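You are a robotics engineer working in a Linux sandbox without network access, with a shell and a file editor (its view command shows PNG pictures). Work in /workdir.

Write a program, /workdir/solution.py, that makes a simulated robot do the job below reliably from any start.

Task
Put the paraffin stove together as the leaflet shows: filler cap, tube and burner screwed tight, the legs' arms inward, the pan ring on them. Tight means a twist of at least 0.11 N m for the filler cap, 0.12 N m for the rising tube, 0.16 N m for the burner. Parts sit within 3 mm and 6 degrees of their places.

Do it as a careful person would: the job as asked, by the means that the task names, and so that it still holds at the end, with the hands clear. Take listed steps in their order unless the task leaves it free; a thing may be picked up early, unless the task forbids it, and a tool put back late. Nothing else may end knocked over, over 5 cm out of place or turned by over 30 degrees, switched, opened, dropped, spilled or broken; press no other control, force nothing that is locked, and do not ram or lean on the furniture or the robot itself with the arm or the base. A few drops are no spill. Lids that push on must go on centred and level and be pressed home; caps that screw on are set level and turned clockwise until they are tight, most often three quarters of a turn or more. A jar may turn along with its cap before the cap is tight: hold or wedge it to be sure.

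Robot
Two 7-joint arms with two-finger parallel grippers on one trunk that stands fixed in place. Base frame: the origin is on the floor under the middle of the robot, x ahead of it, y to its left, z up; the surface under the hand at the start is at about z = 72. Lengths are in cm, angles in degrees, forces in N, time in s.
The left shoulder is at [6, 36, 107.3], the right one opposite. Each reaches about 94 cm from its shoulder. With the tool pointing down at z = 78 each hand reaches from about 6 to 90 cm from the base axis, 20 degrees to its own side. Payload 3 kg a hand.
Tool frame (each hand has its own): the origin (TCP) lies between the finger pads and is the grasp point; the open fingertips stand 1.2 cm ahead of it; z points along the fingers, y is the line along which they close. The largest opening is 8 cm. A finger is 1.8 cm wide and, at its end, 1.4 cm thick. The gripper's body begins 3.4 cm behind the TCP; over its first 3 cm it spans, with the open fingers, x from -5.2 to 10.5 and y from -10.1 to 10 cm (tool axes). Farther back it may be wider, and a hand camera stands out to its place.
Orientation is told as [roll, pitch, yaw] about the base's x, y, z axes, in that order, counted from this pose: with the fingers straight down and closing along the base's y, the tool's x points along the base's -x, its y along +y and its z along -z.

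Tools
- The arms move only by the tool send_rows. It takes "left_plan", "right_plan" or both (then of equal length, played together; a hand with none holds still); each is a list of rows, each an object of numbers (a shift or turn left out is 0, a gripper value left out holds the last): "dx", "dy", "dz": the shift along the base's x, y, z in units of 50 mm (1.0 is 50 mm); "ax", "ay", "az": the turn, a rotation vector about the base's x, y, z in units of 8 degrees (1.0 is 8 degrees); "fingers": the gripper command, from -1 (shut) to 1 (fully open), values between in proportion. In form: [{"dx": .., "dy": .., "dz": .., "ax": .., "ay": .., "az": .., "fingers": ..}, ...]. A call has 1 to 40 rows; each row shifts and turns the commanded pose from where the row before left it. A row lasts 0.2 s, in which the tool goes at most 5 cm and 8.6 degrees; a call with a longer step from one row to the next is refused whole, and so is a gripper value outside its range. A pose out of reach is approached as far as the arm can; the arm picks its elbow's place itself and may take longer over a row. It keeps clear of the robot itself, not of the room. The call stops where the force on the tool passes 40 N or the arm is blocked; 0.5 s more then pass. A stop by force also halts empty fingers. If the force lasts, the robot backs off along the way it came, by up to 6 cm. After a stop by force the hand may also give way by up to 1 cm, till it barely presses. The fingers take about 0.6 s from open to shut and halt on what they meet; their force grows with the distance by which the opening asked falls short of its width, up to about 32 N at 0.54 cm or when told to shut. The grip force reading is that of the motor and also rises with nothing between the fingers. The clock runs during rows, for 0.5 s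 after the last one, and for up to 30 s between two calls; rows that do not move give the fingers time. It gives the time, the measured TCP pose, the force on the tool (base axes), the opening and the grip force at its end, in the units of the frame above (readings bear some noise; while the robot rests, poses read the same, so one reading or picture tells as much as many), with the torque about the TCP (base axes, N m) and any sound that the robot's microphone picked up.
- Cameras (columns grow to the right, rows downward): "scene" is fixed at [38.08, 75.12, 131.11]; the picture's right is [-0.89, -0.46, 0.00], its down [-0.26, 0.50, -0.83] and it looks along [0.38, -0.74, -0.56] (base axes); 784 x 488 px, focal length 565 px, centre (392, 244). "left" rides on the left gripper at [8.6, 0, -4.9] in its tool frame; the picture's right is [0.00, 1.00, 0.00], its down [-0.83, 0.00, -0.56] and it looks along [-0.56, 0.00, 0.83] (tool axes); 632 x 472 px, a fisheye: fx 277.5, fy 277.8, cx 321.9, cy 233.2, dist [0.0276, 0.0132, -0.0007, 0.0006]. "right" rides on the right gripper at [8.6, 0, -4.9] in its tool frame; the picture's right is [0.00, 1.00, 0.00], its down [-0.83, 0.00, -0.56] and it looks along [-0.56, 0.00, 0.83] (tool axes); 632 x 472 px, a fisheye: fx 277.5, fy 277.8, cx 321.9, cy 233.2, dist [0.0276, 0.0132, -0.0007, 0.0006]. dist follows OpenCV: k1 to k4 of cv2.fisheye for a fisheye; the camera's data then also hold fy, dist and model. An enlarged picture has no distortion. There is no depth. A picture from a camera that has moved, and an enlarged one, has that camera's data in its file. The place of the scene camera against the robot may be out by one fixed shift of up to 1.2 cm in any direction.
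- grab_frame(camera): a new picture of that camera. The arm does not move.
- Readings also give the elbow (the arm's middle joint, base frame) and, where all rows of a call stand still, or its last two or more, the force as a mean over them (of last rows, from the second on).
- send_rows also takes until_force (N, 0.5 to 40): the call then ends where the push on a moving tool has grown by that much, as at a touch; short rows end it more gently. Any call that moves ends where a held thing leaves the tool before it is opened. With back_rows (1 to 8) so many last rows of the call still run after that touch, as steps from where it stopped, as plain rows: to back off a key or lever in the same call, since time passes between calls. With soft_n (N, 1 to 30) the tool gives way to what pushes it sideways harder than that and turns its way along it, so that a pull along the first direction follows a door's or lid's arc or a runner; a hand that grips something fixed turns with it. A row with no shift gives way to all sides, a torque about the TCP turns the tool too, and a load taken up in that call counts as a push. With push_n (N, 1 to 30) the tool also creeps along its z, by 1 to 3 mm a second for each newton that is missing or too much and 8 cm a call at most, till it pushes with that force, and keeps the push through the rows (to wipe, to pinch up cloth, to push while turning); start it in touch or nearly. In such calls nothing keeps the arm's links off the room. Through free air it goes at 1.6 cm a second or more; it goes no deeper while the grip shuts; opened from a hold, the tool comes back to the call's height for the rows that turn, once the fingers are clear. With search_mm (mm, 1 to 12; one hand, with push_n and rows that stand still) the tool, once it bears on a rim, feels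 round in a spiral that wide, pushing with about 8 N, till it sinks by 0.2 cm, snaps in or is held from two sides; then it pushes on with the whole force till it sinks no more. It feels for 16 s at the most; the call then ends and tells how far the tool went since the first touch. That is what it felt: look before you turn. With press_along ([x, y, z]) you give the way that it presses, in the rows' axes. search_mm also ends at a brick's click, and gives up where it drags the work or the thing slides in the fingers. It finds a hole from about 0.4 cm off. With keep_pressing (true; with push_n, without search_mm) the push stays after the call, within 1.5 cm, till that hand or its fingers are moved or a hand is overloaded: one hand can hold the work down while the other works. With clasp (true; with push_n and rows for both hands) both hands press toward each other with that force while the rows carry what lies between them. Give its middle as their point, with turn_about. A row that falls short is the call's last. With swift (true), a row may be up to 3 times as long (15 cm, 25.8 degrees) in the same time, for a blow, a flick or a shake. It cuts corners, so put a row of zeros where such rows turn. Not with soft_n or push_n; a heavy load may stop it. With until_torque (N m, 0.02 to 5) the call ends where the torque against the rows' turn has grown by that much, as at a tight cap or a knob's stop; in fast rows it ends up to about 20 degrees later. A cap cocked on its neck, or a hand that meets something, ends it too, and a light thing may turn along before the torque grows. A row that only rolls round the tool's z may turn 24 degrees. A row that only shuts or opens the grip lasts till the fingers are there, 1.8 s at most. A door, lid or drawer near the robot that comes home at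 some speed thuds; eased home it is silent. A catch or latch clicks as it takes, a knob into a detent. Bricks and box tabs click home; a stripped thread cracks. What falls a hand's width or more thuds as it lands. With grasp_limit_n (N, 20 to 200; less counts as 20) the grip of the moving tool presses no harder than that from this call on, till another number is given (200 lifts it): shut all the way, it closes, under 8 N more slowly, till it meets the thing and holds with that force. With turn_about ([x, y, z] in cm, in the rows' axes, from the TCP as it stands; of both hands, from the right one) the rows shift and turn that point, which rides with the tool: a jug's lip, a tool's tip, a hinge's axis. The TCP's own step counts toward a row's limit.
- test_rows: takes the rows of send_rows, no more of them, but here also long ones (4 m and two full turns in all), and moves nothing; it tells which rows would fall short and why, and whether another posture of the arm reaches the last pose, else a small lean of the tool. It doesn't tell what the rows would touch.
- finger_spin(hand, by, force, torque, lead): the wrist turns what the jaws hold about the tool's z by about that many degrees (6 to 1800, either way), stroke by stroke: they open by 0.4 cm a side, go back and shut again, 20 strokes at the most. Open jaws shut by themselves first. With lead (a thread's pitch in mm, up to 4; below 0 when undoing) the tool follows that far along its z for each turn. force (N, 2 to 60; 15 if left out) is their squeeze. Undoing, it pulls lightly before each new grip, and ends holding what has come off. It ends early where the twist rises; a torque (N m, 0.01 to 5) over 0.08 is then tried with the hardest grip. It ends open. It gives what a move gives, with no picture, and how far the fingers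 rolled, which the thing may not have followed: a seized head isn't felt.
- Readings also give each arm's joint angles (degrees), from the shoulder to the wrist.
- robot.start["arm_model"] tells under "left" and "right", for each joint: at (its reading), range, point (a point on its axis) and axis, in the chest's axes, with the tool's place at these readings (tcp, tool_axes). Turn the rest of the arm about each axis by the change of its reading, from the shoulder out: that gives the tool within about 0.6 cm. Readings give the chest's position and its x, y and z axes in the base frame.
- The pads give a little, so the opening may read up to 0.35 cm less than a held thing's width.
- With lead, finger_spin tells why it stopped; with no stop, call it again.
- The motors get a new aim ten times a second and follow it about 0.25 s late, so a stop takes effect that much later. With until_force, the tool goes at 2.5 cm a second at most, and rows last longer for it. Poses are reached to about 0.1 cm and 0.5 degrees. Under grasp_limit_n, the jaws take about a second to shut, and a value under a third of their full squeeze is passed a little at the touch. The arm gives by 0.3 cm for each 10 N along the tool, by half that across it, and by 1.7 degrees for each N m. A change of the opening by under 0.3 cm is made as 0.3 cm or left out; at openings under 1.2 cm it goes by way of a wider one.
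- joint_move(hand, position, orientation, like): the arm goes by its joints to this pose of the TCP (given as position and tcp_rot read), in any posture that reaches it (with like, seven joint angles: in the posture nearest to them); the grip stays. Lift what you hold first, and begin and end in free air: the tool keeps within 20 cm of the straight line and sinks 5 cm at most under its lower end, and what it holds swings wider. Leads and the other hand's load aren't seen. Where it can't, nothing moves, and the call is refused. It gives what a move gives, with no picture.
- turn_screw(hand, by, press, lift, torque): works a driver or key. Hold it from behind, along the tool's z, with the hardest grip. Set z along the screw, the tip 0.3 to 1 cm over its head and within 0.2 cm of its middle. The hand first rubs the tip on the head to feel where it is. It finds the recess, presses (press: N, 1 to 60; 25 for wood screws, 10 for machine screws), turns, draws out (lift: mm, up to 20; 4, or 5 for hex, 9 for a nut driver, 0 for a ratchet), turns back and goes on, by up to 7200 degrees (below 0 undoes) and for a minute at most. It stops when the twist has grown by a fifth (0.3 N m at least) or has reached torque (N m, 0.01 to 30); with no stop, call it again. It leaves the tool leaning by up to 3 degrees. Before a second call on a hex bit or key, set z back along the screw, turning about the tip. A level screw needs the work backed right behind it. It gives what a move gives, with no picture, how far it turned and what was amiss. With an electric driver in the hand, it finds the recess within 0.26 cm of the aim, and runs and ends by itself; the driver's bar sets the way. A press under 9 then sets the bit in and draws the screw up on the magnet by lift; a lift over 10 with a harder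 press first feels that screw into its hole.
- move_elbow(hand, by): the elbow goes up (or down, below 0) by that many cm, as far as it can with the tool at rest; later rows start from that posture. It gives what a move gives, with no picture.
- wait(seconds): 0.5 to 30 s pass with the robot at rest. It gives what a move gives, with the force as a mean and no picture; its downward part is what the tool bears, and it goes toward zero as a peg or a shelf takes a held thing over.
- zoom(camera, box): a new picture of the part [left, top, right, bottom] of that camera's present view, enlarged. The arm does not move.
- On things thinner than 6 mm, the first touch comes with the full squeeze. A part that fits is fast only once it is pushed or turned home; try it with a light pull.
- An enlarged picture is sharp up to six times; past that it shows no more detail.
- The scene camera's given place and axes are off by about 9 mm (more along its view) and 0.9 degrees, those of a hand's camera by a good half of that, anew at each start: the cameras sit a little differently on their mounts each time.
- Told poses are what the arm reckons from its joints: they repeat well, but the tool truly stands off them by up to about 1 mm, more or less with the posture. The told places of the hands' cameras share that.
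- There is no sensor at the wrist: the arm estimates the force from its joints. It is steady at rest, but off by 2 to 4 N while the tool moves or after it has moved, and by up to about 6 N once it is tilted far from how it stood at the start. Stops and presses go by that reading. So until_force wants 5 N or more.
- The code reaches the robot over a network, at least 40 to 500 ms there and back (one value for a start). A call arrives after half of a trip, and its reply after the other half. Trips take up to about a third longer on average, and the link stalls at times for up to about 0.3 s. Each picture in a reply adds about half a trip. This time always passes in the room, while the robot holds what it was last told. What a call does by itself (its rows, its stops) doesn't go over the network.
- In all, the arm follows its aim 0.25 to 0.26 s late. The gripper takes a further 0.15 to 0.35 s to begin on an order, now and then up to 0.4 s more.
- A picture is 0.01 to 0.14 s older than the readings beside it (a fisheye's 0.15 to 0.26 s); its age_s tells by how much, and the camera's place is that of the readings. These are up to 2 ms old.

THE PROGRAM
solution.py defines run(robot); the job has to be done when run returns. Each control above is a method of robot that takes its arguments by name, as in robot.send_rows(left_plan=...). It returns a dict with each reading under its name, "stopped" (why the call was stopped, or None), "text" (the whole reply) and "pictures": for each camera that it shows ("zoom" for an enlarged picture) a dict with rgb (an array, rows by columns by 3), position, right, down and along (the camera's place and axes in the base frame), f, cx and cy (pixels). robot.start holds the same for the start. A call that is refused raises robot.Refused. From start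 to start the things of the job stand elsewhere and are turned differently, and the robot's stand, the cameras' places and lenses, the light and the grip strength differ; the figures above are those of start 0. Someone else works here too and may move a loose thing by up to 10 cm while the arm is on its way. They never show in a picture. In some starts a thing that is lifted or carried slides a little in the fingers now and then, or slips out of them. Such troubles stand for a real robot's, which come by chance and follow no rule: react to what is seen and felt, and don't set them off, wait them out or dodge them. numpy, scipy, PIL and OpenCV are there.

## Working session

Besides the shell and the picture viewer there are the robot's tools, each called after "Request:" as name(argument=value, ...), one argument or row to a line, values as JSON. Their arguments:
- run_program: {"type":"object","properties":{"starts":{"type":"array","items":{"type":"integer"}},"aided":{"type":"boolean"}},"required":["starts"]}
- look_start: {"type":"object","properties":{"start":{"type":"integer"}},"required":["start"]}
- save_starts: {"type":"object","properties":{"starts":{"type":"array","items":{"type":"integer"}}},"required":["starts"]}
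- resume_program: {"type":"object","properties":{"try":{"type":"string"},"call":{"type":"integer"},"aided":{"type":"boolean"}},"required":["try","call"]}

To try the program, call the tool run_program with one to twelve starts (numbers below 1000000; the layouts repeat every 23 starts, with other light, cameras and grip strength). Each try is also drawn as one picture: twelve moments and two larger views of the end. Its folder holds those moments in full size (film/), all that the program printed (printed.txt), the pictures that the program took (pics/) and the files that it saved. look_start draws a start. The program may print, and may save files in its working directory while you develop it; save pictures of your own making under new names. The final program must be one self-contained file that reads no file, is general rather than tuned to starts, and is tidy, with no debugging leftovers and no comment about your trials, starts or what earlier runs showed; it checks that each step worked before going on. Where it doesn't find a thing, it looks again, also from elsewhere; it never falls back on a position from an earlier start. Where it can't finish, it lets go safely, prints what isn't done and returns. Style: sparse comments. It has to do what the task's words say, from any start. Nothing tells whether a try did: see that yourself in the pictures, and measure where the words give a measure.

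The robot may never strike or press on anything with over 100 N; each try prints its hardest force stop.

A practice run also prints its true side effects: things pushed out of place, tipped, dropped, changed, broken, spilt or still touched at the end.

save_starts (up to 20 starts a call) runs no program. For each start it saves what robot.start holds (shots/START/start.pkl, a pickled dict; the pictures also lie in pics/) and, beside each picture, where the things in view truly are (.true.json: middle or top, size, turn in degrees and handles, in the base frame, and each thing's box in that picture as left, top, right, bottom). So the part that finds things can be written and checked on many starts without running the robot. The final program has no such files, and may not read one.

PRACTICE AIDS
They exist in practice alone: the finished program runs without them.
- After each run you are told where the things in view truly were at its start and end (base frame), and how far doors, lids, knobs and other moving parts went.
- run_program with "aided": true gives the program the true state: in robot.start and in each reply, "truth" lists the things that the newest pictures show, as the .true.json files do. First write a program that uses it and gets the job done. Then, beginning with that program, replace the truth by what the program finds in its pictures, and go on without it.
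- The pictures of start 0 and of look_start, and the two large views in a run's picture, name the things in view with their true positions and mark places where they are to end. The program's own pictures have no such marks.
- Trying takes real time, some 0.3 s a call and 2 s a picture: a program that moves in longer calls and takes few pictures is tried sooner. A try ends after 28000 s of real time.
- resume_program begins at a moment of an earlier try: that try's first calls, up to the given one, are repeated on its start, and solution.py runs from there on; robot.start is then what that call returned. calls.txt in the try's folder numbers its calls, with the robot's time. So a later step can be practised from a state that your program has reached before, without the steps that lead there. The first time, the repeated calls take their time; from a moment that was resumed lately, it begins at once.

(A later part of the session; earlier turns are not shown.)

```bash
cd /workdir/dev; cat p3*.py p4*.py p5*.py
```

```text
# ---------------------------------------------------------------- one arm

SHOULDERS = {"left": np.array([6.0, 36.0, 107.3]), "right": np.array([6.0, -36.0, 107.3])}
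ROLL_RANGE = {"left": (-195.0, 105.0), "right": (-105.0, 195.0)}
FULL_REACH = 71.9


def wrist(side, p, z):
    """Distance from the shoulder to the wrist, and the way from the tool's axis to the wrist."""
    to_shoulder = SHOULDERS[side] - (p - 20.7 * z)
    way = unit(to_shoulder - (to_shoulder @ z) * z)
    return norm(to_shoulder - 8.8 * way), way


def roll_of(side, T):
    """The last joint's angle, roughly, counted anticlockwise from above."""
    z, way = T[:3, 2], wrist(side, T[:3, 3], T[:3, 2])[1]
    middle = np.mean(ROLL_RANGE[side])
    return middle + wrap(np.degrees(np.arctan2(-np.cross(way, T[:3, 0]) @ z, way @ T[:3, 0])) - middle)


def with_roll(side, p, z, roll):
    x = rot(-z * roll) @ wrist(side, p, z)[1]
    return pose(p, np.column_stack([x, np.cross(z, x), z]))


class Arm:
    def __init__(self, robot, side, readings):
        self.robot, self.side, self.readings = robot, side, readings
        self.aim = self.T
        picture = self.call("grab_frame", camera=side)["pictures"][side]
        self.mount = inv(self.T) @ pose(picture["position"], Rotation.from_matrix(
            np.column_stack([picture["right"], picture["down"], picture["along"]])).as_matrix())
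        self.lens = View(picture, np.eye(4))

    def reading(self, name):
        return np.array(self.readings[f"{self.side}_{name}"], float)

    @property
    def T(self):
        return pose(self.reading("position"), Rotation.from_euler("xyz", self.reading("tcp_rot"), degrees=True).as_matrix() @ DOWN)

    @property
    def opening(self):
        return float(self.reading("opening"))

    def call(self, name, **arguments):
        reply = getattr(self.robot, name)(**arguments)
        self.readings.update(reply)
        return reply

    def rows(self, poses, opening=None):
        rows, last = [], self.aim
        for T in poses:
            step = np.r_[(T[:3, 3] - last[:3, 3]) / 5, rotvec(T[:3, :3] @ last[:3, :3].T) / 8]
            rows.append(dict(zip(("dx", "dy", "dz", "ax", "ay", "az"), map(float, step))))
            last = T
        if opening is not None:
            rows[0]["fingers"] = float(np.clip(opening / 4 - 1, -1, 1))
        return rows

    def follow(self, poses, opening=None, **options):
        """Sends the tool through the poses; returns why it stopped early, if it did."""
        for i in range(0, len(poses), 40):
            part = poses[i:i + 40]
            stopped = self.call("send_rows", **{f"{self.side}_plan": self.rows(part, opening)}, **options)["stopped"]
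            off = inv(part[-1]) @ self.T
            self.aim = self.T if stopped or norm(off[:3, 3]) > 0.16 or norm(rotvec(off)) > 0.9 else part[-1]
            if stopped:
                return stopped
        return None

    def between(self, A, B, step=4.0, turn=7.5):
        """Poses from A to B on a straight line, the last joint keeping within its range."""
        rolls = roll_of(self.side, A), roll_of(self.side, B)

        def at(s):
            p = A[:3, 3] + s * (B[:3, 3] - A[:3, 3])
            return with_roll(self.side, p, unit(A[:3, 2] + s * (B[:3, 2] - A[:3, 2])), rolls[0] + s * (rolls[1] - rolls[0]))

        def straight(s):
            return nudged(A, s * np.r_[B[:3, 3] - A[:3, 3], rotvec(B[:3, :3] @ A[:3, :3].T)])

        if abs(rolls[1] - rolls[0]) < 60:
            at = straight
        count = max(1, int(np.ceil(norm(B[:3, 3] - A[:3, 3]) / step)))
        while True:
            poses = [at(s) for s in np.linspace(0, 1, count + 1)]
            widest = max(norm(rotvec(P[:3, :3] @ Q[:3, :3].T)) for P, Q in zip(poses, poses[1:]))
            if widest <= turn:
                return poses[1:]
            count = max(count + 1, int(count * widest / turn))

    def go(self, *targets, opening=None, step=4.0, turn=7.5, **options):
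        poses = []
        for T in targets:
            poses += self.between(poses[-1] if poses else self.aim, T, step, turn)
        return self.follow(poses, opening, **options)

    def settle(self, target):
        """Takes out the last fraction of a millimetre that the joints' friction leaves."""
        for _ in range(3):
            miss = np.r_[target[:3, 3] - self.T[:3, 3], rotvec(target[:3, :3] @ self.T[:3, :3].T)]
            if norm(miss[:3] * (1, 1, 0.5)) < 0.03 and norm(miss[3:]) < 0.3:
                break
            self.follow([nudged(self.aim, 0.8 * miss)])

    def can_reach(self, *targets):
        poses = [self.aim]
        for T in targets:
            poses += self.between(poses[-1], T, 25, 60)
        return "fall short" not in self.robot.test_rows(**{f"{self.side}_plan": self.rows(poses[1:41])})["text"]

    def grip(self, opening, **options):
        self.follow([self.aim], opening, **options)

    def frame(self):
        return View(self.call("grab_frame", camera=self.side)["pictures"][self.side], self.T @ self.mount)

    def look(self, point, radius):
        """An enlarged picture of a ball around a point in the base frame."""
        camera = self.T @ self.mount
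        q = apply(inv(camera), point)
        u, v = self.lens.project(q) + 0.5
        half = float(np.clip(self.lens.f[0] * np.arcsin(min(radius / norm(q), 0.8)), 53, 200))
        u, v = float(np.clip(u, half, 632 - half)), float(np.clip(v, half, 472 - half))
        reply = self.call("zoom", camera=self.side, box=[u - half, v - half, u + half, v + half])
        return View(reply["pictures"]["zoom"], camera)

    def blockers(self):
        return apply(self.T, finger_faces(self.opening))

    def calibrate(self):
        """Finds the camera's true seat on the hand from its view of the open finger pads."""
        T, half = self.T, self.opening / 2
        self.mount = pose(-pad_shift(View(self.frame().picture, self.mount), half)) @ self.mount
        views = [self.look(apply(T, (0, side * (half + 0.5), 0.2)), 1.9) for side in (1, -1)]
        pads, doubt = pad_edges(self.opening), (1, 1, 1, 1.5, 1.5, 1.5)
        found, score = fit(pads, fit(pads, T, views, doubt, search=0.3)[0], views, doubt)
        if score > 0.7:
            self.mount = inv(found) @ T @ self.mount
        return score


def pad_shift(view, half):
    """Where the dark pads seem to be in the tool's frame, to a millimetre or so."""
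    along, across = (-0.4, 0, 0.4, 0.8), (-0.6, 0, 0.6)
    dark = [(0.865, y, z) for y in (0.45, 0.83) for z in along] + [(x, y, -0.584) for x in across for y in (0.2, 0.68)]
    light = ([(0.865, 1.1, z) for z in along] + [(x, 0.96, -0.6) for x in across]
             + [(0.85, y, 1.28) for y in (0.3, 0.7)] + [(-1.1, y, -0.584) for y in (0.2, 0.6)])
    P = np.array([(x, side * (half + y), z) for x, y, z in dark + light for side in (1, -1)])
    sign = np.repeat([-1 / len(dark)] * len(dark) + [1 / len(light)] * len(light), 2)
    level = 0.45 * np.median(view.smooth[100:400, 100:530])
    best = np.zeros(3)
    for ticks in (np.arange(-2.1, 2.11, 0.14), np.arange(-0.2, 0.21, 0.04)):
        shifts = best + np.array(list(itertools.product(ticks, repeat=3)))
        grey = view.sample(view.project(shifts[:, None] + P)).mean(-1)
        best = shifts[(np.tanh(2.5 * (grey / level - 1)) @ sign).argmax()]
    return best


# ---------------------------------------------------------------- finding things on the table

CELL = 0.25
GRID = np.stack(np.meshgrid(np.arange(44, 108, CELL), np.arange(-60, 66, CELL), TABLE, indexing="ij"), -1)[:, :, 0]
LYING, UPSIDE_DOWN = rot((0, 90, 0)), rot((180, 0, 0))


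def middle(name):
    V = MESHES[name].V
    return np.array([0, 0, V[:, 2].max() / 2])


def resting(name, R, x=0.0, y=0.0):
    """Pose of a thing that rests on the table, turned by R, with its middle over (x, y)."""
    centre = R @ middle(name)
    return pose((x - centre[0], y - centre[1], TABLE - (MESHES[name].V @ R[2]).min()), R)


def postures(name, fallen):
    """The ways in which a thing may rest, each as the list of its headings."""
    def headings(R, span, step):
        return [rot(EZ * a) @ R for a in range(0, span, step)]

    if name == "tank":
        return [headings(np.eye(3), 360, 4)]
    if name == "holder":
        return [headings(np.eye(3), 180, 6)]
    if name in LEGS:
        return [headings(rot((side, 0, 0)), 360, 4) for side in (90, -90) if fallen]
    ways = [[np.eye(3)]]
    if name in SMALL and (fallen or name == "rising tube"):
        ways.append(headings(LYING, 360, 15))
    if fallen and name not in ("rising tube", "burner", "pan ring"):
        ways.append([UPSIDE_DOWN])
    return ways


def grown(mask, radius):
    return cv2.dilate(mask, cv2.getStructuringElement(cv2.MORPH_ELLIPSE, (2 * int(radius) + 1,) * 2))


@functools.cache
def stencils(name, fallen):
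    """For each resting pose, the outline from above as a filter: positive on the thing, negative around it."""
    half = int((norm(MESHES[name].V - middle(name), axis=1).max() + 1) / CELL)
    out = []
    for turns in postures(name, fallen):
        out.append([])
        for R in turns:
            mask = np.zeros((2 * half + 1,) * 2, np.uint8)
            for corners in np.rint((MESHES[name].faces_at(resting(name, R))[..., 1::-1] / CELL + half) * 8):
                cv2.fillConvexPoly(mask, corners.astype(np.int32), 1, shift=3)
            rim = grown(mask, 0.8 / CELL) - mask
            out[-1].append((R, np.float32(mask / mask.sum() - rim / rim.sum())))
    return out


class Overview:
    """A wide picture, sorted by how its colours differ from the table's."""

    def __init__(self, view, fingers):
        self.view, self.fingers, self.known = view, fingers, {}
        self.clear = 1 - grown(view.silhouette(fingers), 6)
        logs = np.log(view.smooth + 4)
        top = self.chart(self.clear, 0) * (abs(GRID[..., 0] - 74) < 14) * (abs(GRID[..., 1]) < 48) > 0.5
        warmth, light = (c - np.median(self.chart(c, 0)[top]) for c in (logs[..., 0] - logs[..., 2], logs[..., 1]))
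        warm = np.clip((warmth - 0.09) / 0.14, 0, 1)
        self.tints = {"warm": warm, "cool": np.clip((-warmth - 0.05) / 0.09, 0, 1),
                      "dark": np.clip((-light - 0.45) / 0.35, 0, 1) * (1 - warm)}

    def chart(self, image, height):
        """The image redrawn on a level plane at that height over the table."""
        uv = np.float32(self.view.project(GRID + EZ * height))
        return cv2.remap(np.float32(image), uv[..., 0], uv[..., 1], cv2.INTER_LINEAR)

    def cover(self, poses):
        """Marks the things at these poses, and no others, as accounted for."""
        self.known = {name: self.known.get(name) for name in poses}
        for name, T in poses.items():
            if not self.known[name]:
                faces = MESHES[name].faces_at(T)
                self.known[name] = faces, grown(self.view.silhouette(faces), 2)

    def blockers(self, name):
        return [self.fingers] + [faces for other, (faces, _) in self.known.items() if other != name]

    def open_for(self, name):
        masks = [mask for other, (_, mask) in self.known.items() if other != name]
        return self.clear & (1 - np.maximum.reduce(masks)) if masks else self.clear

    def share_seen(self, name, T):
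        uv = self.view.project(apply(T, MESHES[name].cloud))
        u, v = np.int32(uv[self.view.inside(uv)]).T
        return self.open_for(name)[v, u].sum() / len(uv)

    def contrast(self, name, T):
        """How much more of the thing's own colour lies within its outline than around it."""
        mask, seen = self.view.silhouette(MESHES[name].faces_at(T)), self.open_for(name)
        rim = grown(mask, 0.6 * self.view.scale(T[:3, 3])) - mask
        within, around = (self.tints[TINTS.get(name, "warm")][(m & seen) > 0] for m in (mask, rim))
        return within.mean() - around.mean() if len(within) and len(around) else 0.0

    def refit(self, name, T, search=0.8):
        T, score = fit(MESHES[name], T, [self.view], (0.6, 0.6, 0.02, 0, 0, 6), self.blockers(name), search)
        return score * self.contrast(name, T), name, T

    def guesses(self, name, fallen, region):
        """Rated poses within a region of the grid in which the thing could be what the picture shows."""
        tint = self.tints[TINTS.get(name, "warm")] * self.open_for(name)
        for posture in stencils(name, fallen):
            height = apply(resting(name, posture[0][0]), middle(name))[2] - TABLE
            chart = self.chart(tint, 0.8 if name == "holder" else height)
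            match = np.array([cv2.filter2D(chart, -1, stencil) for _, stencil in posture])
            best = match.max(0) * region
            peaks = np.argwhere((best == ndimage.maximum_filter(best, 13)) & (best > max(0.35, best.max() - 0.35)))
            for i, j in sorted(peaks, key=lambda at: -best[tuple(at)])[:4]:
                T = resting(name, posture[match[:, i, j].argmax()][0], *GRID[i, j, :2])
                if self.share_seen(name, T) < (0.9 if name == "tank" else 0.7):
                    continue
                guess = self.refit(name, T, 1.5 if name == "tank" else 0.8)
                yield guess
                if len(posture) > 1:
                    turns = [resting(name, R, *apply(guess[2], middle(name))[:2]) for R, _ in posture]
                    score = np.array([self.contrast(name, T) for T in turns])
                    tops = np.flatnonzero((score >= np.roll(score, 1)) & (score >= np.roll(score, -1)))
                    for k in sorted(tops, key=lambda k: -score[k])[:3]:
                        yield self.refit(name, turns[k])

    def bare_table(self):
        return self.chart(self.clear * (np.maximum.reduce(list(self.tints.values())) < 0.3), 0) > 0.5

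    def leaflet_foot(self):
        """The frame of the line where the table's colour gives way to paper, with x pointing behind it."""
        paper, table = self.chart(self.clear * self.tints["cool"], 0), self.bare_table()
        best = 0.0, None
        for x, yaw in itertools.product(np.arange(84, 105, 0.5), range(-12, 13, 2)):
            T = flat(x, 5, TABLE, yaw)
            before, behind = (cells(apply(T, np.outer(np.arange(-18, 19), EY) + EX * d)) for d in (-0.7, 0.7))
            best = max(best, ((table[before] * paper[behind]).mean(), T), key=lambda b: b[0])
        return best


def cells(P):
    index = np.rint((P[..., :2] - GRID[0, 0, :2]) / CELL).astype(int)
    return tuple(np.moveaxis(np.clip(index, 0, np.array(GRID.shape[:2]) - 1), -1, 0))


# ---------------------------------------------------------------- choosing grips and ways

SCREWED = ("filler cap", "rising tube", "burner")
BITES = {"filler cap": (0.7, 2.13), "rising tube": (1.8, 2.13), "spirit cup": (0.7, 4.4), "burner": (3.0, 4.2),
         "inner cap": (0.7, 2.5), "outer cap": (1.0, 3.6)}
TILTS = (0, 10, -10, 18, -18, 26, -26, 35, -35, 42, -42, 48, -48, 52, -52, 90, -90, 138, -138, 180)
PAD_CORNERS = np.array([(x, 0, 1.25) for x in (-0.88, 0.88)])
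BACK_OFF = 5.0
SPIN_RADIUS = 12.6

Plan = collections.namedtuple("Plan", "cost side grip width start goal")


def holds(name):
    """Where the fingers may take a thing: a frame whose y is the closing line, the width there and a cost."""
    if name in SMALL:
        return [(pose((0, 0, BITES[name][0])), BITES[name][1], 0.0)]
    if name == "pan ring":
        return [(flat(0, 5.6, 0.4, turn), 1.41, 0.0) for turn in (0, 180)]
    if name == "tank":
        return [(S @ flat(out, 0, 2.8, turn), 1.1, out) for S in SOCKETS for out in (0.28, 0.8) for turn in (0, 180)]
    return ([(flat(0, 0, 14.6, turn), 0.4, 0.0) for turn in (0, 180)]
            + [(flat(0, 0, z, turn), 1.0, 2.0) for turn in (90, 270) for z in (12.0, 9.0)])


def spins(name, T):
    """The poses that the thing can't be told from, as far as their y is level."""
    if name not in SMALL and name != "pan ring":
        return [T]
    if abs(T[2, 2]) < 0.99:
        return [T @ flat(0, 0, 0, heading(T[2, :2]) + a) for a in (0, 180)]
    return [T @ flat(0, 0, 0, a) for a in range(0, 360, 30 if PROFILES[name][0] == 12 else 15)]


def hand_boxes(opening, swept=0.0):
    boxes = [((-3.2, -10.3, -11), (3.2, 10.3, -3.4)), ((0, -2.4, -9.2), (11.3, 2.4, -3.9)),
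             ((-5.4, -3, -9), (0, 3, -4.3)), ((-5, -5, -25), (5, 5, -9))]
    for x, near, far, back, tip in ((1.1, 1.0, 2.7, -3.4, -1.8), (1.0, 0.7, 2.1, -1.8, -0.6), (0.88, 0, 1.45, -0.6, 1.25)):
        boxes += [((-x, opening / 2 + near, back), (x, opening / 2 + far, tip)),
                  ((-x, -opening / 2 - far, back), (x, -opening / 2 - near, tip))]
    return np.array(boxes) - [(0, 0, swept), (0, 0, 0)]


def box_gaps(T, boxes, cloud):
    local = np.float32(apply(inv(T), cloud))
    local = local[((local > boxes[:, 0].min(0) - 3) & (local < boxes[:, 1].max(0) + 3)).all(1), None]
    outside = np.maximum(np.maximum(np.float32(boxes[:, 0]) - local, local - np.float32(boxes[:, 1])), 0)
    return np.sqrt((outside * outside).sum(-1).min(0, initial=9.0))


class Room:
    """The table and a cloud of points on all that a hand must keep clear of."""

    def __init__(self, cloud):
        self.cloud, self.tree = cloud, cKDTree(cloud)

    def gaps(self, side, T, boxes):
        """Clearance of the forearm and of each of the hand's boxes, from the things and from the table."""
        joint = T[:3, 3] - 20.7 * T[:3, 2]
        length, way = wrist(side, T[:3, 3], T[:3, 2])
        across = np.cross(way, T[:3, 2])
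        joint = joint + 8.8 * way
        rise = 0.5 * np.sqrt(max(0.0, 1 - (length / FULL_REACH) ** 2))
        forearm = unit(unit(SHOULDERS[side] - joint) + EZ * rise)
        balls = np.array([joint + a * forearm + b * across for a in (0, 8, 16, 24) for b in (-4, 4)])
        things = np.r_[self.tree.query(balls)[0].min() - 6, box_gaps(T, boxes, self.cloud)]
        lowest = apply(T, boxes.mean(1))[:, 2] - (boxes[:, 1] - boxes[:, 0]) / 2 @ abs(T[2, :3])
        return things, np.r_[balls[:, 2].min() - 6, lowest] - TABLE

    def cost(self, side, T, boxes):
        """How awkward a pose is for the arm; infinite where it can't be taken."""
        spare = FULL_REACH - wrist(side, T[:3, 3], T[:3, 2])[0]
        low, high = ROLL_RANGE[side]
        play = min(roll_of(side, T) - low, high - roll_of(side, T))
        if spare < 1.2 or play < 0:
            return np.inf
        things, table = self.gaps(side, T, boxes)
        if min(things[:5].min(), table[:5].min()) < 0.5 or min(things.min(), table.min()) < 0.08:
            return np.inf
        near = np.r_[np.minimum(things, table)[:5] / 2.5, things[5:] / 0.8]
        return ((np.clip(1 - near, 0, 1) ** 2).sum() * 2 + 2 * max(0, 1 - spare / 6) ** 2 + max(0, 1 - play / 50) ** 2
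                + abs(roll_of(side, T)) / 400 + (angle(T[:3, 2], -EZ) / 45) ** 2)


def raised(name, grip, T):
    """The grip, moved up just enough for the fingertips to clear what the thing rests on in the pose T."""
    floor = max(TABLE, apply(T, MESHES[name].V)[:, 2].min())
    height = apply(T @ grip, PAD_CORNERS)[:, 2].min() - floor
    return shifted(grip, T[2, :3] * max(0.0, (0.12 if name in LEGS else 0.17) - height))


def plans(name, T, goals, here, there, tilts=TILTS):
    """The ways to take a thing at T and put it at one of the goals, best first."""
    found, own = [], MESHES[name].cloud
    starts, ends = spins(name, T), [S for goal in goals for S in spins(name, goal)]
    for (hold, width, extra), tilt in itertools.product(holds(name), tilts):
        grip = hold @ pose(R=rot(EY * tilt) @ DOWN)
        from_above = [[S for S in poses if (S @ grip)[2, 2] < -0.55] for poses in (starts, ends)]
        if not all(from_above):
            continue
        for poses in from_above:
            grip = raised(name, grip, poses[0])
        if box_gaps(grip, hand_boxes(width + 0.6, BACK_OFF), own).min() < 0.12:
            continue
        taking, leaving = hand_boxes(width + 1.4, BACK_OFF), hand_boxes(width + 0.8, BACK_OFF)
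        for side in SHOULDERS:
            picks = [(here.cost(side, S @ grip, taking), S) for S in from_above[0]]
            picks = [p for p in picks if p[0] < np.inf]
            places = [(there.cost(side, S @ grip, leaving), S) for S in from_above[1]] if picks else []
            pairs = [(a + b + extra + 0.5 * bool(tilt % 90) + abs(roll_of(side, A @ grip) - roll_of(side, B @ grip)) / 300, A, B)
                     for a, A in sorted(picks, key=first)[:4] for b, B in sorted(places, key=first)[:4] if b < np.inf]
            found += [Plan(cost, side, grip, width, A, B) for cost, A, B in sorted(pairs, key=first)[:2]]
    return sorted(found, key=first)


def strain(side, P):
    """By how much an arm with its fingers straight down would reach past its easy range at the points P."""
    return np.maximum(norm(P[..., :2] - SHOULDERS[side][:2], axis=-1) - 73, 0)


def view_pose(point, distance, elevation, azimuth):
    """The tool's pose from which its camera looks straight at a point."""
    R = rot(EZ * azimuth) @ rot(EY * (elevation - 55.8)) @ DOWN
    return pose(np.array(point) - R @ (distance * np.array([-0.562, 0, 0.827]) + (8.6, 0, -4.9)), R)
```

```bash
cd /workdir/dev; cat p6*.py p7*.py
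```

```text
# ---------------------------------------------------------------- what is known of the table

THINGS = ("tank", "holder") + ORDER
PARKED = {"left": pose((48, 46, 104), DOWN), "right": pose((48, -46, 104), DOWN)}
OUTLOOKS = [[(76, 33, 74, 0), (76, 3, 74, -12), (76, -28, 74, 0)],
            [(72, 44, 70, 20), (72, 18, 66, -25), (72, -12, 66, 25), (72, -38, 70, -20)],
            [(80, 26, 62, 25), (66, 26, 84, 0), (66, 0, 84, -20), (80, -4, 62, 30), (66, -24, 84, 0)]]
SURE = collections.defaultdict(lambda: 0.6, {"tank": 0.52, "holder": 0.5, "pan ring": 0.5})
LEG_TOP, LEG_FOOT = np.array([-1.2, 0, 15.0]), np.array([0, 0, 0.0])


class Trouble(Exception):
    """A step didn't go as planned; it may be tried again."""


def extent(name):
    return min(norm(MESHES[name].V - middle(name), axis=1).max(), 8.5)


def fit_standing_leg(T, views, blockers):
    """Fits a leg that stands in a slot, where it may lean a few degrees any way."""
    mesh = MESHES[LEGS[0]]
    found = fit(mesh.near(LEG_TOP, 3), T, views[:1], (0.5, 0.5, 0.03, 0.5, 0.5, 2), blockers, 0.8)[0]
    T = swung(T, apply(T, (0, 0, 1.3)), apply(T, LEG_TOP), apply(found, LEG_TOP))
    return fit(mesh, T, views, (0.1, 0.1, 0.06, 1, 1, 2), blockers)


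class Bench:
    def __init__(self, robot):
        readings = dict(robot.start)
        self.arms = {side: Arm(robot, side, readings) for side in SHOULDERS}
        self.loose, self.mounted, self.held = {}, {}, None
        self.bare = np.zeros(GRID.shape[:2], bool)
        self.leaflet = 0.0, flat(92, 0, TABLE)
        self.lost_at, self.upset, self.rounds = [], set(), 0

    def poses(self):
        known = dict(self.loose)
        if "tank" in known:
            known.update({name: known["tank"] @ T for name, T in self.mounted.items()})
        return known

    def missing(self):
        return [name for name in THINGS if name not in self.loose and name not in self.mounted
                and not (self.held and self.held.name == name)]

    def forget(self, name):
        for leg in LEGS:
            if name == "holder" and self.in_holder(leg):
                del self.loose[leg]
        if name in self.loose:
            self.lost_at.append(self.loose.pop(name)[:2, 3])

    def in_holder(self, name):
        return name in LEGS and name in self.loose and "holder" in self.loose and self.loose[name][2, 2] > 0.95 and any(
            norm(apply(self.loose["holder"], S[:3, 3]) - self.loose[name][:3, 3]) < 1 for S in SLOTS)

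    def free_slots(self):
        slots = [self.loose["holder"] @ S for S in SLOTS]
        return [S for S in slots if all(norm(S[:3, 3] - self.loose[leg][:3, 3]) > 1.5 for leg in LEGS if leg in self.loose)]

    def seats(self, name):
        tank = self.loose["tank"]
        if name not in LEGS:
            return [tank @ pose(SEATS[name])]
        return [tank @ S for S in SOCKETS
                if all(norm((S - self.mounted[leg])[:2, 3]) > 2 for leg in LEGS if leg in self.mounted)]

    def room(self, *without):
        board = np.array([(0.55 * h, y, h) for h in range(0, 28) for y in range(-70, 50)], float)
        return Room(np.concatenate([apply(self.leaflet[1], board)] + [
            apply(T, MESHES[name].cloud) for name, T in self.poses().items() if name not in without]))

    def blockers(self, arm, name, table=True):
        faces = [arm.blockers()]
        if self.held and self.held.name != name:
            faces.append(MESHES[self.held.name].faces_at(self.held.T))
        return faces + [MESHES[other].faces_at(T) for other, T in self.poses().items() if table and other != name]

    def region(self):
        """The cells of the grid where the stove's things may be."""
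        return (GRID[..., 1] > -52) & ((apply(inv(self.leaflet[1]), GRID)[..., 0] < -1.5) | (self.leaflet[0] < 0.3))

    def margin(self):
        """For each cell of the grid, how far it lies inside the usable part of the table."""
        labels, _ = ndimage.label(ndimage.binary_opening(self.bare, iterations=3))
        top = np.argwhere(labels == np.bincount(labels[labels > 0]).argmax())
        inside = cv2.fillConvexPoly(np.zeros(labels.shape, np.uint8), cv2.convexHull(np.int32(top[:, ::-1])), 1) > 0
        return ndimage.distance_transform_edt(inside & self.region()) * CELL

    # moving about

    def way(self, arm, goal, opening, lowest):
        """Two corners that take the hand up, across and down to the goal, as low as is safe."""
        room, boxes, start = self.room(), hand_boxes(opening), arm.aim
        base = max(start[2, 3], goal[2, 3], lowest)
        for level in base + np.arange(0, 25, 1.5):
            A, B = (shifted(T, EZ * (level - T[2, 3])) for T in (start, goal))
            if all(self.passes(room, arm, T, boxes) for T in arm.between(A, B, 1.5, 10)):
                return A, B
        raise Trouble("there is no clear way")

    def passes(self, room, arm, T, boxes):
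        if min(gaps.min() for gaps in room.gaps(arm.side, T, boxes)) < 0.9:
            return False
        if not self.held or self.held.arm is not arm:
            return True
        load = apply(T @ self.held.H, MESHES[self.held.name].cloud[::3])
        return load[:, 2].min() > TABLE + 0.9 and room.tree.query(load, distance_upper_bound=1.0)[0].min() > 0.9

    def park(self, arm):
        if norm(arm.aim[:3, 3] - PARKED[arm.side][:3, 3]) > 2:
            self.move(arm, PARKED[arm.side], 8, TABLE + 24)

    def travel(self, arm, goal, opening=None, lowest=0.0):
        self.park(next(other for other in self.arms.values() if other is not arm))
        self.move(arm, goal, opening, lowest)

    def move(self, arm, goal, opening, lowest):
        A, B = self.way(arm, goal, max(arm.opening, opening or 0), lowest)
        stopped = arm.go(A, step=2.5) if norm(A - arm.aim) > 0.1 else None
        stopped = stopped or arm.go(B, shifted(goal, EZ * min(3, B[2, 3] - goal[2, 3])), opening=opening, step=3)
        stopped = stopped or (arm.go(goal, step=1.5) if B[2, 3] > goal[2, 3] + 0.01 else None)
        off = inv(goal) @ arm.T
        if stopped or norm(off[:3, 3]) > 0.8 or norm(rotvec(off)) > 3:
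            raise Trouble(stopped or f"the {arm.side} hand fell short")

    # looking

    def inspect(self, arm, name, T, spread, search=0.6):
        """Looks closely at a thing near the pose T; returns its pose and how well that matches."""
        blockers = self.blockers(arm, name)
        if name in LEGS and T[2, 2] > 0.95:
            return fit_standing_leg(T, [arm.look(apply(T, LEG_TOP), 3.8), arm.look(apply(T, (0, 0, 4.5)), 3)], blockers)
        view = arm.look(apply(T, middle(name)), extent(name) + 0.4 + search)
        return fit(MESHES[name], T, [view], spread, blockers, search)

    def survey(self, wanted=THINGS):
        """Looks where things were lost and then all over the table, each time from other places, till they are found."""
        def absent():
            return [name for name in self.missing() if name in wanted]

        for place in self.lost_at[-3:]:
            for azimuth in (0, 35, -35):
                if absent():
                    self.scan(place, 74, azimuth)
        self.lost_at.clear()
        for _ in range(2 * len(OUTLOOKS)):
            if not absent():
                return
            for x, y, elevation, azimuth in OUTLOOKS[self.rounds % len(OUTLOOKS)]:
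                if absent() or not self.rounds:
                    self.scan((x, y), elevation, azimuth)
            self.rounds += 1
            self.upset.update(absent())
        if absent():
            raise Trouble("not found: " + ", ".join(absent()))

    def scan(self, place, elevation=74, azimuth=0, arm=None):
        """Checks the known things in a wide picture and looks for the others. Tells whether anything has changed."""
        point = np.array([*np.clip(place, (66, -40), (80, 44)), TABLE])
        arm = self.held.arm if self.held else arm or self.arms["left" if point[1] > -2 else "right"]
        outlooks = [view_pose(point, 42, lower, azimuth) for lower in range(elevation, 40, -3)]
        outlooks = [T for T in outlooks if wrist(arm.side, T[:3, 3], T[:3, 2])[0] < 69]
        if not outlooks:
            return False
        self.travel(arm, outlooks[0], None if self.held else 8, TABLE + 24)
        seen, before = Overview(arm.look(point, 26), np.concatenate(self.blockers(arm, None, False))), dict(self.loose)
        self.bare |= seen.bare_table()
        if self.leaflet[0] < 0.6:
            self.leaflet = max(self.leaflet, seen.leaflet_foot(), key=first)
        seen.cover(self.poses())
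        for name, T in before.items():
            if name in self.loose and not self.in_holder(name) and seen.share_seen(name, T) > (0.5 if name == "tank" else 0.7):
                rating, _, there = seen.refit(name, T)
                if rating < 0.22 or norm(apply(there, middle(name)) - apply(T, middle(name))) > 0.45:
                    self.forget(name)
        for group in (["tank"], ["holder"], ["pan ring"], SMALL, LEGS):
            seen.cover(self.poses())
            self.identify(arm, seen, [name for name in group if name in self.missing()])
            if group == ["holder"]:
                self.check_places(arm, seen)
        if not self.missing():
            self.lost_at.clear()
        return any(self.loose.get(name) is not before.get(name) for name in THINGS)

    def identify(self, arm, seen, names):
        names = names[:1] if names and names[0] in LEGS else names
        guesses = [g for name in names for g in seen.guesses(name, name in self.upset, self.region()) if g[0] > 0.25]
        guesses.sort(key=first, reverse=True)
        while guesses:
            centre = apply(guesses[0][2], middle(guesses[0][1]))
            close = [norm((apply(T, middle(name)) - centre)[:2]) < 2.5 for _, name, T in guesses]
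            rivals = list(itertools.compress(guesses, close))[:8]
            if names == ["tank"]:
                rivals = [(0, "tank", rivals[0][2] @ flat(0, 0, 0, turn)) for turn in (0, 120, 240)]
            view, rated = arm.look(centre, max(extent(name) for _, name, _ in rivals) + 1.2), []
            for _, name, T in rivals:
                tilt = 0 if abs(T[2, 2]) > 0.9 or name in LEGS else 3
                riders = [MESHES[part].faces_at(T @ S) for part, S in self.mounted.items() if name == "tank"]
                T, score = fit(MESHES[name], T, [view], (0.3, 0.3, 0.02 + tilt / 50, tilt, tilt, 8), seen.blockers(name) + riders, 0.4)
                rated.append((score * (1 + seen.contrast(name, T)), score, name, T))
            _, score, name, T = max(rated, key=first)
            if score > SURE[name]:
                self.loose[name] = T
                seen.cover(self.poses())
            guesses = [g for g, c in zip(guesses, close) if not c and g[1] not in self.loose]

    def check_places(self, arm, seen):
        """Looks for missing legs in the holder."""
        for S in self.free_slots() if "holder" in self.loose else ():
            names = [name for name in LEGS if name in self.missing()]
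            if names and seen.view.inside(seen.view.project(apply(S, LEG_TOP)), 30):
                view = arm.look(apply(S, middle(names[0])), 8.5)
                T, score = max((fit_standing_leg(S @ flat(0, 0, 0, turn), [view], seen.blockers(names[0]))
                                for turn in (0, 180)), key=second)
                if score > SURE[names[0]]:
                    self.loose[names[0]] = T
                    seen.cover(self.poses())


# ---------------------------------------------------------------- taking and placing

THREAD = {"filler cap": 0.45, "rising tube": 0.5, "burner": 0.5}
ENTRY = {"filler cap": 0.45, "rising tube": 0.5, "spirit cup": 1.3, "burner": 0.5, "inner cap": 0.8, "outer cap": 1.3,
         "pan ring": 0.8, **dict.fromkeys(LEGS, 3.0)}
RECEIVER = {"spirit cup": "rising tube", "burner": "rising tube", "inner cap": "burner", "outer cap": "burner"}
NUDGES = ((0, 0), (0, 0), (0.16, 0), (-0.16, 0), (0, 0.14), (0, -0.14))


class Held:
    """A thing in a hand. H is its pose in the tool's frame; base is what it goes on, or None for the table."""

    def __init__(self, arm, name, T, goal=None, base=None):
        self.arm, self.name, self.H, self.width = arm, name, inv(arm.T) @ T, arm.opening
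        self.goal, self.base, self.tries = goal, base, 0

    @property
    def T(self):
        return self.arm.T @ self.H


def aligned(name, goal, T):
    """The goal, turned about its axis to match T where the thing is round."""
    M = inv(goal) @ T
    return goal if name in LEGS else goal @ flat(0, 0, 0, heading((M[0, 0] + M[1, 1], M[1, 0] - M[0, 1])))


def in_place(name, T, goal, slack=0.0):
    off = inv(goal) @ T
    turn = norm(rotvec(off)) if name in LEGS else angle(off[:3, 2], EZ)
    return norm(off[:2, 3]) < 0.25 + slack and abs(off[2, 3]) < 0.22 + slack and turn < 5.5


class Hands(Bench):
    def resting_seats(self, name):
        """Where a part comes to rest when it is set on the stove."""
        return [shifted(S, EZ * THREAD.get(name, 0)) for S in self.seats(name)]

    def choose(self, name, goals):
        room = self.room(name)
        for plan in plans(name, self.loose[name], goals, room, room)[:14]:
            arm, pick, place = self.arms[plan.side], plan.start @ plan.grip, plan.goal @ plan.grip
            level = max(pick[2, 3], place[2, 3]) + 5
            if arm.can_reach(shifted(pick, -BACK_OFF * pick[:3, 2]), pick,
                             *(shifted(T, EZ * (level - T[2, 3])) for T in (pick, place)), place):
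                return plan
        return None

    def take(self, name, plan, base=None):
        """Grips the thing as planned; False if anything turns out to have been moved."""
        arm, pick = self.arms[plan.side], plan.start @ plan.grip
        if self.scan(apply(plan.start, middle(name))[:2], arm=arm) or self.missing():
            return False
        self.travel(arm, shifted(pick, -BACK_OFF * pick[:3, 2]), min(plan.width + 1.6, 8), TABLE + 22)
        T, score = self.locate(arm, name, plan.start, pick[:3, 3])
        if score < SURE[name] or norm(apply(T, plan.grip[:3, 3]) - pick[:3, 3]) > 1.0:
            self.forget(name)
            return False
        self.loose[name] = T = min(spins(name, T), key=lambda S: norm(rotvec(inv(S) @ plan.start)))
        pick = T @ raised(name, plan.grip, T)
        stopped = arm.go(shifted(pick, -2.5 * pick[:3, 2]), step=1.5, until_force=12) or arm.go(pick, step=0.4, until_force=10)
        if stopped and norm(arm.T[:3, 3] - pick[:3, 3]) > 0.25:
            self.withdraw(arm)
            self.forget(name)
            raise Trouble(f"the fingers met something beside the {name}")
        if not stopped:
            arm.settle(pick)
        arm.grip(0, grasp_limit_n=200)
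        if not -min(0.4, plan.width / 2) < arm.opening - plan.width < 0.25:
            self.release(arm)
            self.forget(name)
            raise Trouble(f"the fingers missed the {name}")
        self.held = Held(arm, name, T, plan.goal, base)
        self.held.H[1, 3] -= apply(self.held.H, plan.grip[:3, 3])[1]
        if name != "tank":
            del self.loose[name]
        return True

    def locate(self, arm, name, T, spot):
        """The exact pose of a loose thing, seen from just above the spot where it is to be gripped."""
        if name == "tank":
            view = arm.look((spot + T[:3, 3]) / 2 + EZ, 7)
            return fit(MESHES[name], T, [view], (0.3, 0.3, 0.06, 0, 0, 2), self.blockers(arm, name), 0.5)
        if name in LEGS and T[2, 2] < 0.95:
            return fit(MESHES[name], T, [arm.look(spot, 7)], (0.3, 0.3, 0.04, 0, 0, 2), self.blockers(arm, name), 0.5)
        tilt = 0 if abs(T[2, 2]) > 0.999 else 3
        return self.inspect(arm, name, T, (0.4, 0.4, 0.06, tilt, tilt, 6 if tilt or name in SCREWED[:2] else 0))

    def withdraw(self, arm):
        arm.go(shifted(arm.aim, -BACK_OFF * arm.aim[:3, 2]), step=1.5)

    def release(self, arm):
        arm.grip(min(arm.opening + 0.9, 8))
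        self.held = None
        self.withdraw(arm)

    def check_hold(self):
        held = self.held
        if held and held.arm.opening < held.width - min(0.7, held.width / 2):
            self.held = None
            self.upset.add(held.name)
            self.lost_at.append(held.T[:2, 3])
            raise Trouble(f"the {held.name} slipped out of the fingers")

    def measure(self):
        """Sees how the held thing sits in the fingers."""
        self.check_hold()
        held, arm, name = self.held, self.held.arm, self.held.name
        mesh, to_tool, spread = MESHES[name], inv(arm.T), (0.15, 0.08, 0.12, 1, 2, 1)
        blockers = [apply(to_tool, faces) for faces in self.blockers(arm, name)]

        def views(*balls):
            return [View(arm.look(apply(held.T, point), radius).picture, arm.mount) for point, radius in balls]

        def fit_leg(H):
            found = fit(mesh.near(LEG_FOOT, 1.6), H, seen[:1], (0.5, 0.2, 0.02, 0, 0, 0), blockers, 0.7)[0]
            return fit(mesh, swung(H, np.zeros(3), apply(H, LEG_FOOT), apply(found, LEG_FOOT)), seen, spread, blockers)

        if name in LEGS:
            seen = views(((0, 0, 1.5), 3), (LEG_TOP, 3.8))
            H, score = fit_leg(held.H)
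        else:
            seen = views((middle(name), extent(name) + 0.8))
            H, score = fit(mesh, held.H, seen, spread, blockers, 0.3)
        if score < 0.78:
            slid = [turned(shifted(held.H, -to_tool[:3, 2] * drop), np.zeros(3), EY * turn)
                    for drop in (0, 0.5) for turn in (0, 7, -7, 15, -15, 25, -25)]
            H, score = max([(H, score + 0.03)] + [fit(mesh, S, seen, (0.3, 0.1, 0.3, 3, 4, 3), blockers, 0.5) for S in slid], key=second)
        if score < SURE[name]:
            raise Trouble(f"the {name} can't be made out in the fingers")
        held.H = H

    def sight(self, arm, goal, base, part=None):
        """Looks at the spot that is to take a part; returns the goal as it is seen now."""
        for name, radius in ((part or base, 3.2), (base, 9)):
            T, spot = self.poses()[name], goal[:3, 3] + EZ * (2.3 if goal[2, 3] < TABLE + 4 else -0.5)
            if radius > 5:
                spot = apply(T, middle(name))
            found, score = fit(MESHES[name].near(apply(inv(T), spot), radius + 0.5), T, [arm.look(spot, radius + 0.5)],
                               (0.3, 0.3, 0.06, 0, 0, 0.3 if radius < 5 else 1.5), self.blockers(arm, name), 0.45)
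            if score > (0.55 if radius < 5 else 0.45):
                change = found @ inv(T)
                self.loose[base] = shifted(change @ self.loose[base], EZ * 0)
                return change @ goal
        self.forget(base)
        raise Trouble(f"the {base} isn't where it was")

    def carry(self, goal, height):
        """Lifts the held thing and brings it to that height over the goal."""
        held, arm = self.held, self.held.arm
        if held.T[2, 3] < TABLE + 5:
            lift = held.T[:3, 2] * 3.6 if held.name in LEGS and held.T[2, 2] > 0.95 else EZ * 1.5
            stopped = arm.go(shifted(arm.aim, lift), step=0.7)
            if stopped:
                raise Trouble(stopped)
        self.travel(arm, shifted(goal, EZ * height) @ inv(held.H))

    def lower(self, goal):
        """Lowers the held thing straight onto the goal; returns by how much it stays above it."""
        held, arm, gap = self.held, self.held.arm, np.inf
        for limit in (6, 8, 10):
            stopped = arm.go(shifted(arm.aim, -EZ * (held.T[2, 3] - goal[2, 3] + 0.15)), step=0.12, until_force=limit)
            self.check_hold()
            before, gap = gap, held.T[2, 3] - goal[2, 3]
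            if not stopped or gap < 0.1 or gap > before - 0.05:
                break
        return gap

    def suitable(self, goals):
        """The pose, of those that are as good as the goals, that suits the present grip best."""
        held, room = self.held, self.room()
        arm, boxes, rated = held.arm, hand_boxes(held.width + 0.8, BACK_OFF), []
        for goal in goals:
            upright = held.name not in LEGS and abs(goal[2, 2]) > 0.99
            for S in spins(held.name, aligned(held.name, goal, held.T)) if upright else [aligned(held.name, goal, T) for T in spins(held.name, goal)]:
                tool = shifted(S, EZ * 0.15) @ inv(held.H)
                change = norm(rotvec(inv(held.goal) @ S)) / 30 + norm((held.goal - S)[:3, 3]) / 5
                rated.append((room.cost(arm.side, tool, boxes) + change, S, tool))
        for cost, S, tool in sorted(rated, key=first)[:6]:
            if cost < np.inf and arm.can_reach(shifted(tool, EZ * 5), tool):
                return S
        return None

    def set_down(self, goal):
        name, arm = self.held.name, self.held.arm
        self.carry(goal, 1.2)
        self.measure()
        goal = aligned(name, goal, self.held.T)
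        arm.go(shifted(goal, EZ * 0.5) @ inv(self.held.H), step=0.5, turn=4)
        self.lower(goal)
        T = pose((*self.held.T[:2, 3], goal[2, 3]), goal[:3, :3])
        self.release(arm)
        self.loose[name], score = self.locate(arm, name, T, T[:3, 3])
        if score < SURE[name]:
            self.forget(name)

    def insert(self, goal):
        held, arm, name, base = self.held, self.held.arm, self.held.name, self.held.base
        self.carry(goal, ENTRY[name] + 1.5)
        goal = self.sight(arm, goal, base, RECEIVER.get(name))
        planned = goal @ inv(held.H)
        self.measure()
        goal = aligned(name, goal, held.T)
        if norm(rotvec(inv(planned) @ goal @ inv(held.H))) > 8:
            raise Trouble(f"the {name} has turned in the fingers")
        across = unit(arm.T[:3, 1] * (1, 1, 0))
        nudge = np.array(NUDGES[(held.tries - 1) % len(NUDGES)]) @ [np.cross(across, EZ), across]
        above = shifted(goal, nudge + EZ * (ENTRY[name] + 0.4)) @ inv(held.H)
        arm.go(shifted(above, EZ * 0.6), above, step=0.4, turn=3)
        arm.settle(above)
        gap = self.lower(goal)
        if gap > 0.25:
            arm.go(shifted(above, EZ), step=0.6)
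            raise Trouble(f"the {name} didn't go home")
        self.release(arm)
        self.confirm(arm, name, goal, base)

    def confirm(self, arm, name, goal, base):
        """Sees whether a part that was let go sits in its place."""
        T, score = self.inspect(arm, name, goal, (0.15, 0.15, 0.06, 2, 2, 6 if name in SCREWED[:2] else 0), 0.4)
        if score < SURE[name] - 0.08:
            self.upset.add(name)
            self.lost_at.append(goal[:2, 3])
            raise Trouble(f"the {name} isn't where it was put")
        if base == "tank" and in_place(name, T, goal):
            self.mounted[name] = inv(self.loose["tank"]) @ (T if name in LEGS else aligned(name, goal, T))
        else:
            self.loose[name] = T

    def deliver(self):
        """Tries once to put the held thing where it is to go; after many tries, puts it aside."""
        held = self.held
        held.tries += 1
        self.survey([held.base or "tank"])
        if held.base == "tank":
            goals = self.resting_seats(held.name)
        elif held.base == "holder":
            goals = [S @ flat(0, 0, 0, turn) for S in self.free_slots() for turn in (0, 180)]
        elif held.tries == 1:
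            goals = [held.goal]
        else:
            turns = [R for posture in postures(held.name, True) for R in posture[::2]]
            goals = [resting(held.name, R, *spot) for spot in self.spots(held.name) for R in turns]
        goal = self.suitable(goals) if held.tries <= len(NUDGES) + 1 else None
        if goal is not None:
            held.goal = goal
            return self.insert(goal) if held.base else self.set_down(goal)
        if held.base is None and held.tries > 1:
            raise Trouble(f"there is no place for the {held.name}")
        held.base, held.tries = "holder" if held.name in LEGS and held.base == "tank" else None, 1

    def spots(self, name, shun=None):
        """Free places on the table for a thing, the handiest first."""
        P, radius = GRID[::4, ::4], extent(name)
        others = np.concatenate([apply(T, MESHES[other].cloud) for other, T in self.poses().items() if other != name]
                                + ([] if shun is None else [shun]))
        gap, tall = (cKDTree(cloud[:, :2]).query(P[..., :2])[0] for cloud in (others, others[others[:, 2] > TABLE + 4.5]))
        here = (self.held.T if self.held else self.loose[name])[:3, 3]
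        reach = np.minimum(*(strain(side, P) + strain(side, self.loose["tank"][:3, 3]) for side in SHOULDERS))
        cost = norm(P - here, axis=-1) / 10 + reach + np.maximum(5.5 + radius - gap, 0) + np.maximum(11.5 - tall, 0) / 4
        cost[(gap < radius + 2.5) | (self.margin()[::4, ::4] < radius + 3)] = np.inf
        for _ in range(6):
            best = np.unravel_index(cost.argmin(), cost.shape)
            if cost[best] < np.inf:
                yield P[best][:2]
            cost[norm(P - P[best], axis=-1) < 5] = np.inf

    def stopovers(self, name, shun):
        """Resting poses on the table from which a thing can be put in its place, the best first."""
        room, seats, rated = self.room(name), self.resting_seats(name)[:1], []
        lying = abs(self.loose[name][2, 2]) < 0.7
        for rank, spot in enumerate(self.spots(name, shun)):
            for R in [rot(EZ * turn) @ LYING for turn in range(0, 360, 30)] if lying else [np.eye(3)]:
                T = resting(name, R, *spot)
                onward = plans(name, T, seats, room, room, (-48, 48, -52, 52) if lying else TILTS[:5])
                if onward or shun is not None:
                    rated.append((rank / 2 + (onward[0].cost if onward else 30), T))
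        return [[T] for _, T in sorted(rated, key=first)[:12]]

    def shift(self, name, shun=None):
        """Starts to put a thing where, and how, it is easier to take. False if there is no way to."""
        if name in LEGS:
            distance = norm(self.loose[name][:2, 3]) - 2 if self.in_holder(name) else np.inf
            choices = [[S @ flat(0, 0, 0, turn) for turn in (0, 180)]
                       for S in sorted(self.free_slots(), key=lambda S: S[0, 3]) if norm(S[:2, 3]) < distance]
        else:
            choices = self.stopovers(name, shun)
        for goals in choices:
            plan = self.choose(name, goals)
            if plan:
                self.take(name, plan, "holder" if name in LEGS else None)
                return True
        return False
```

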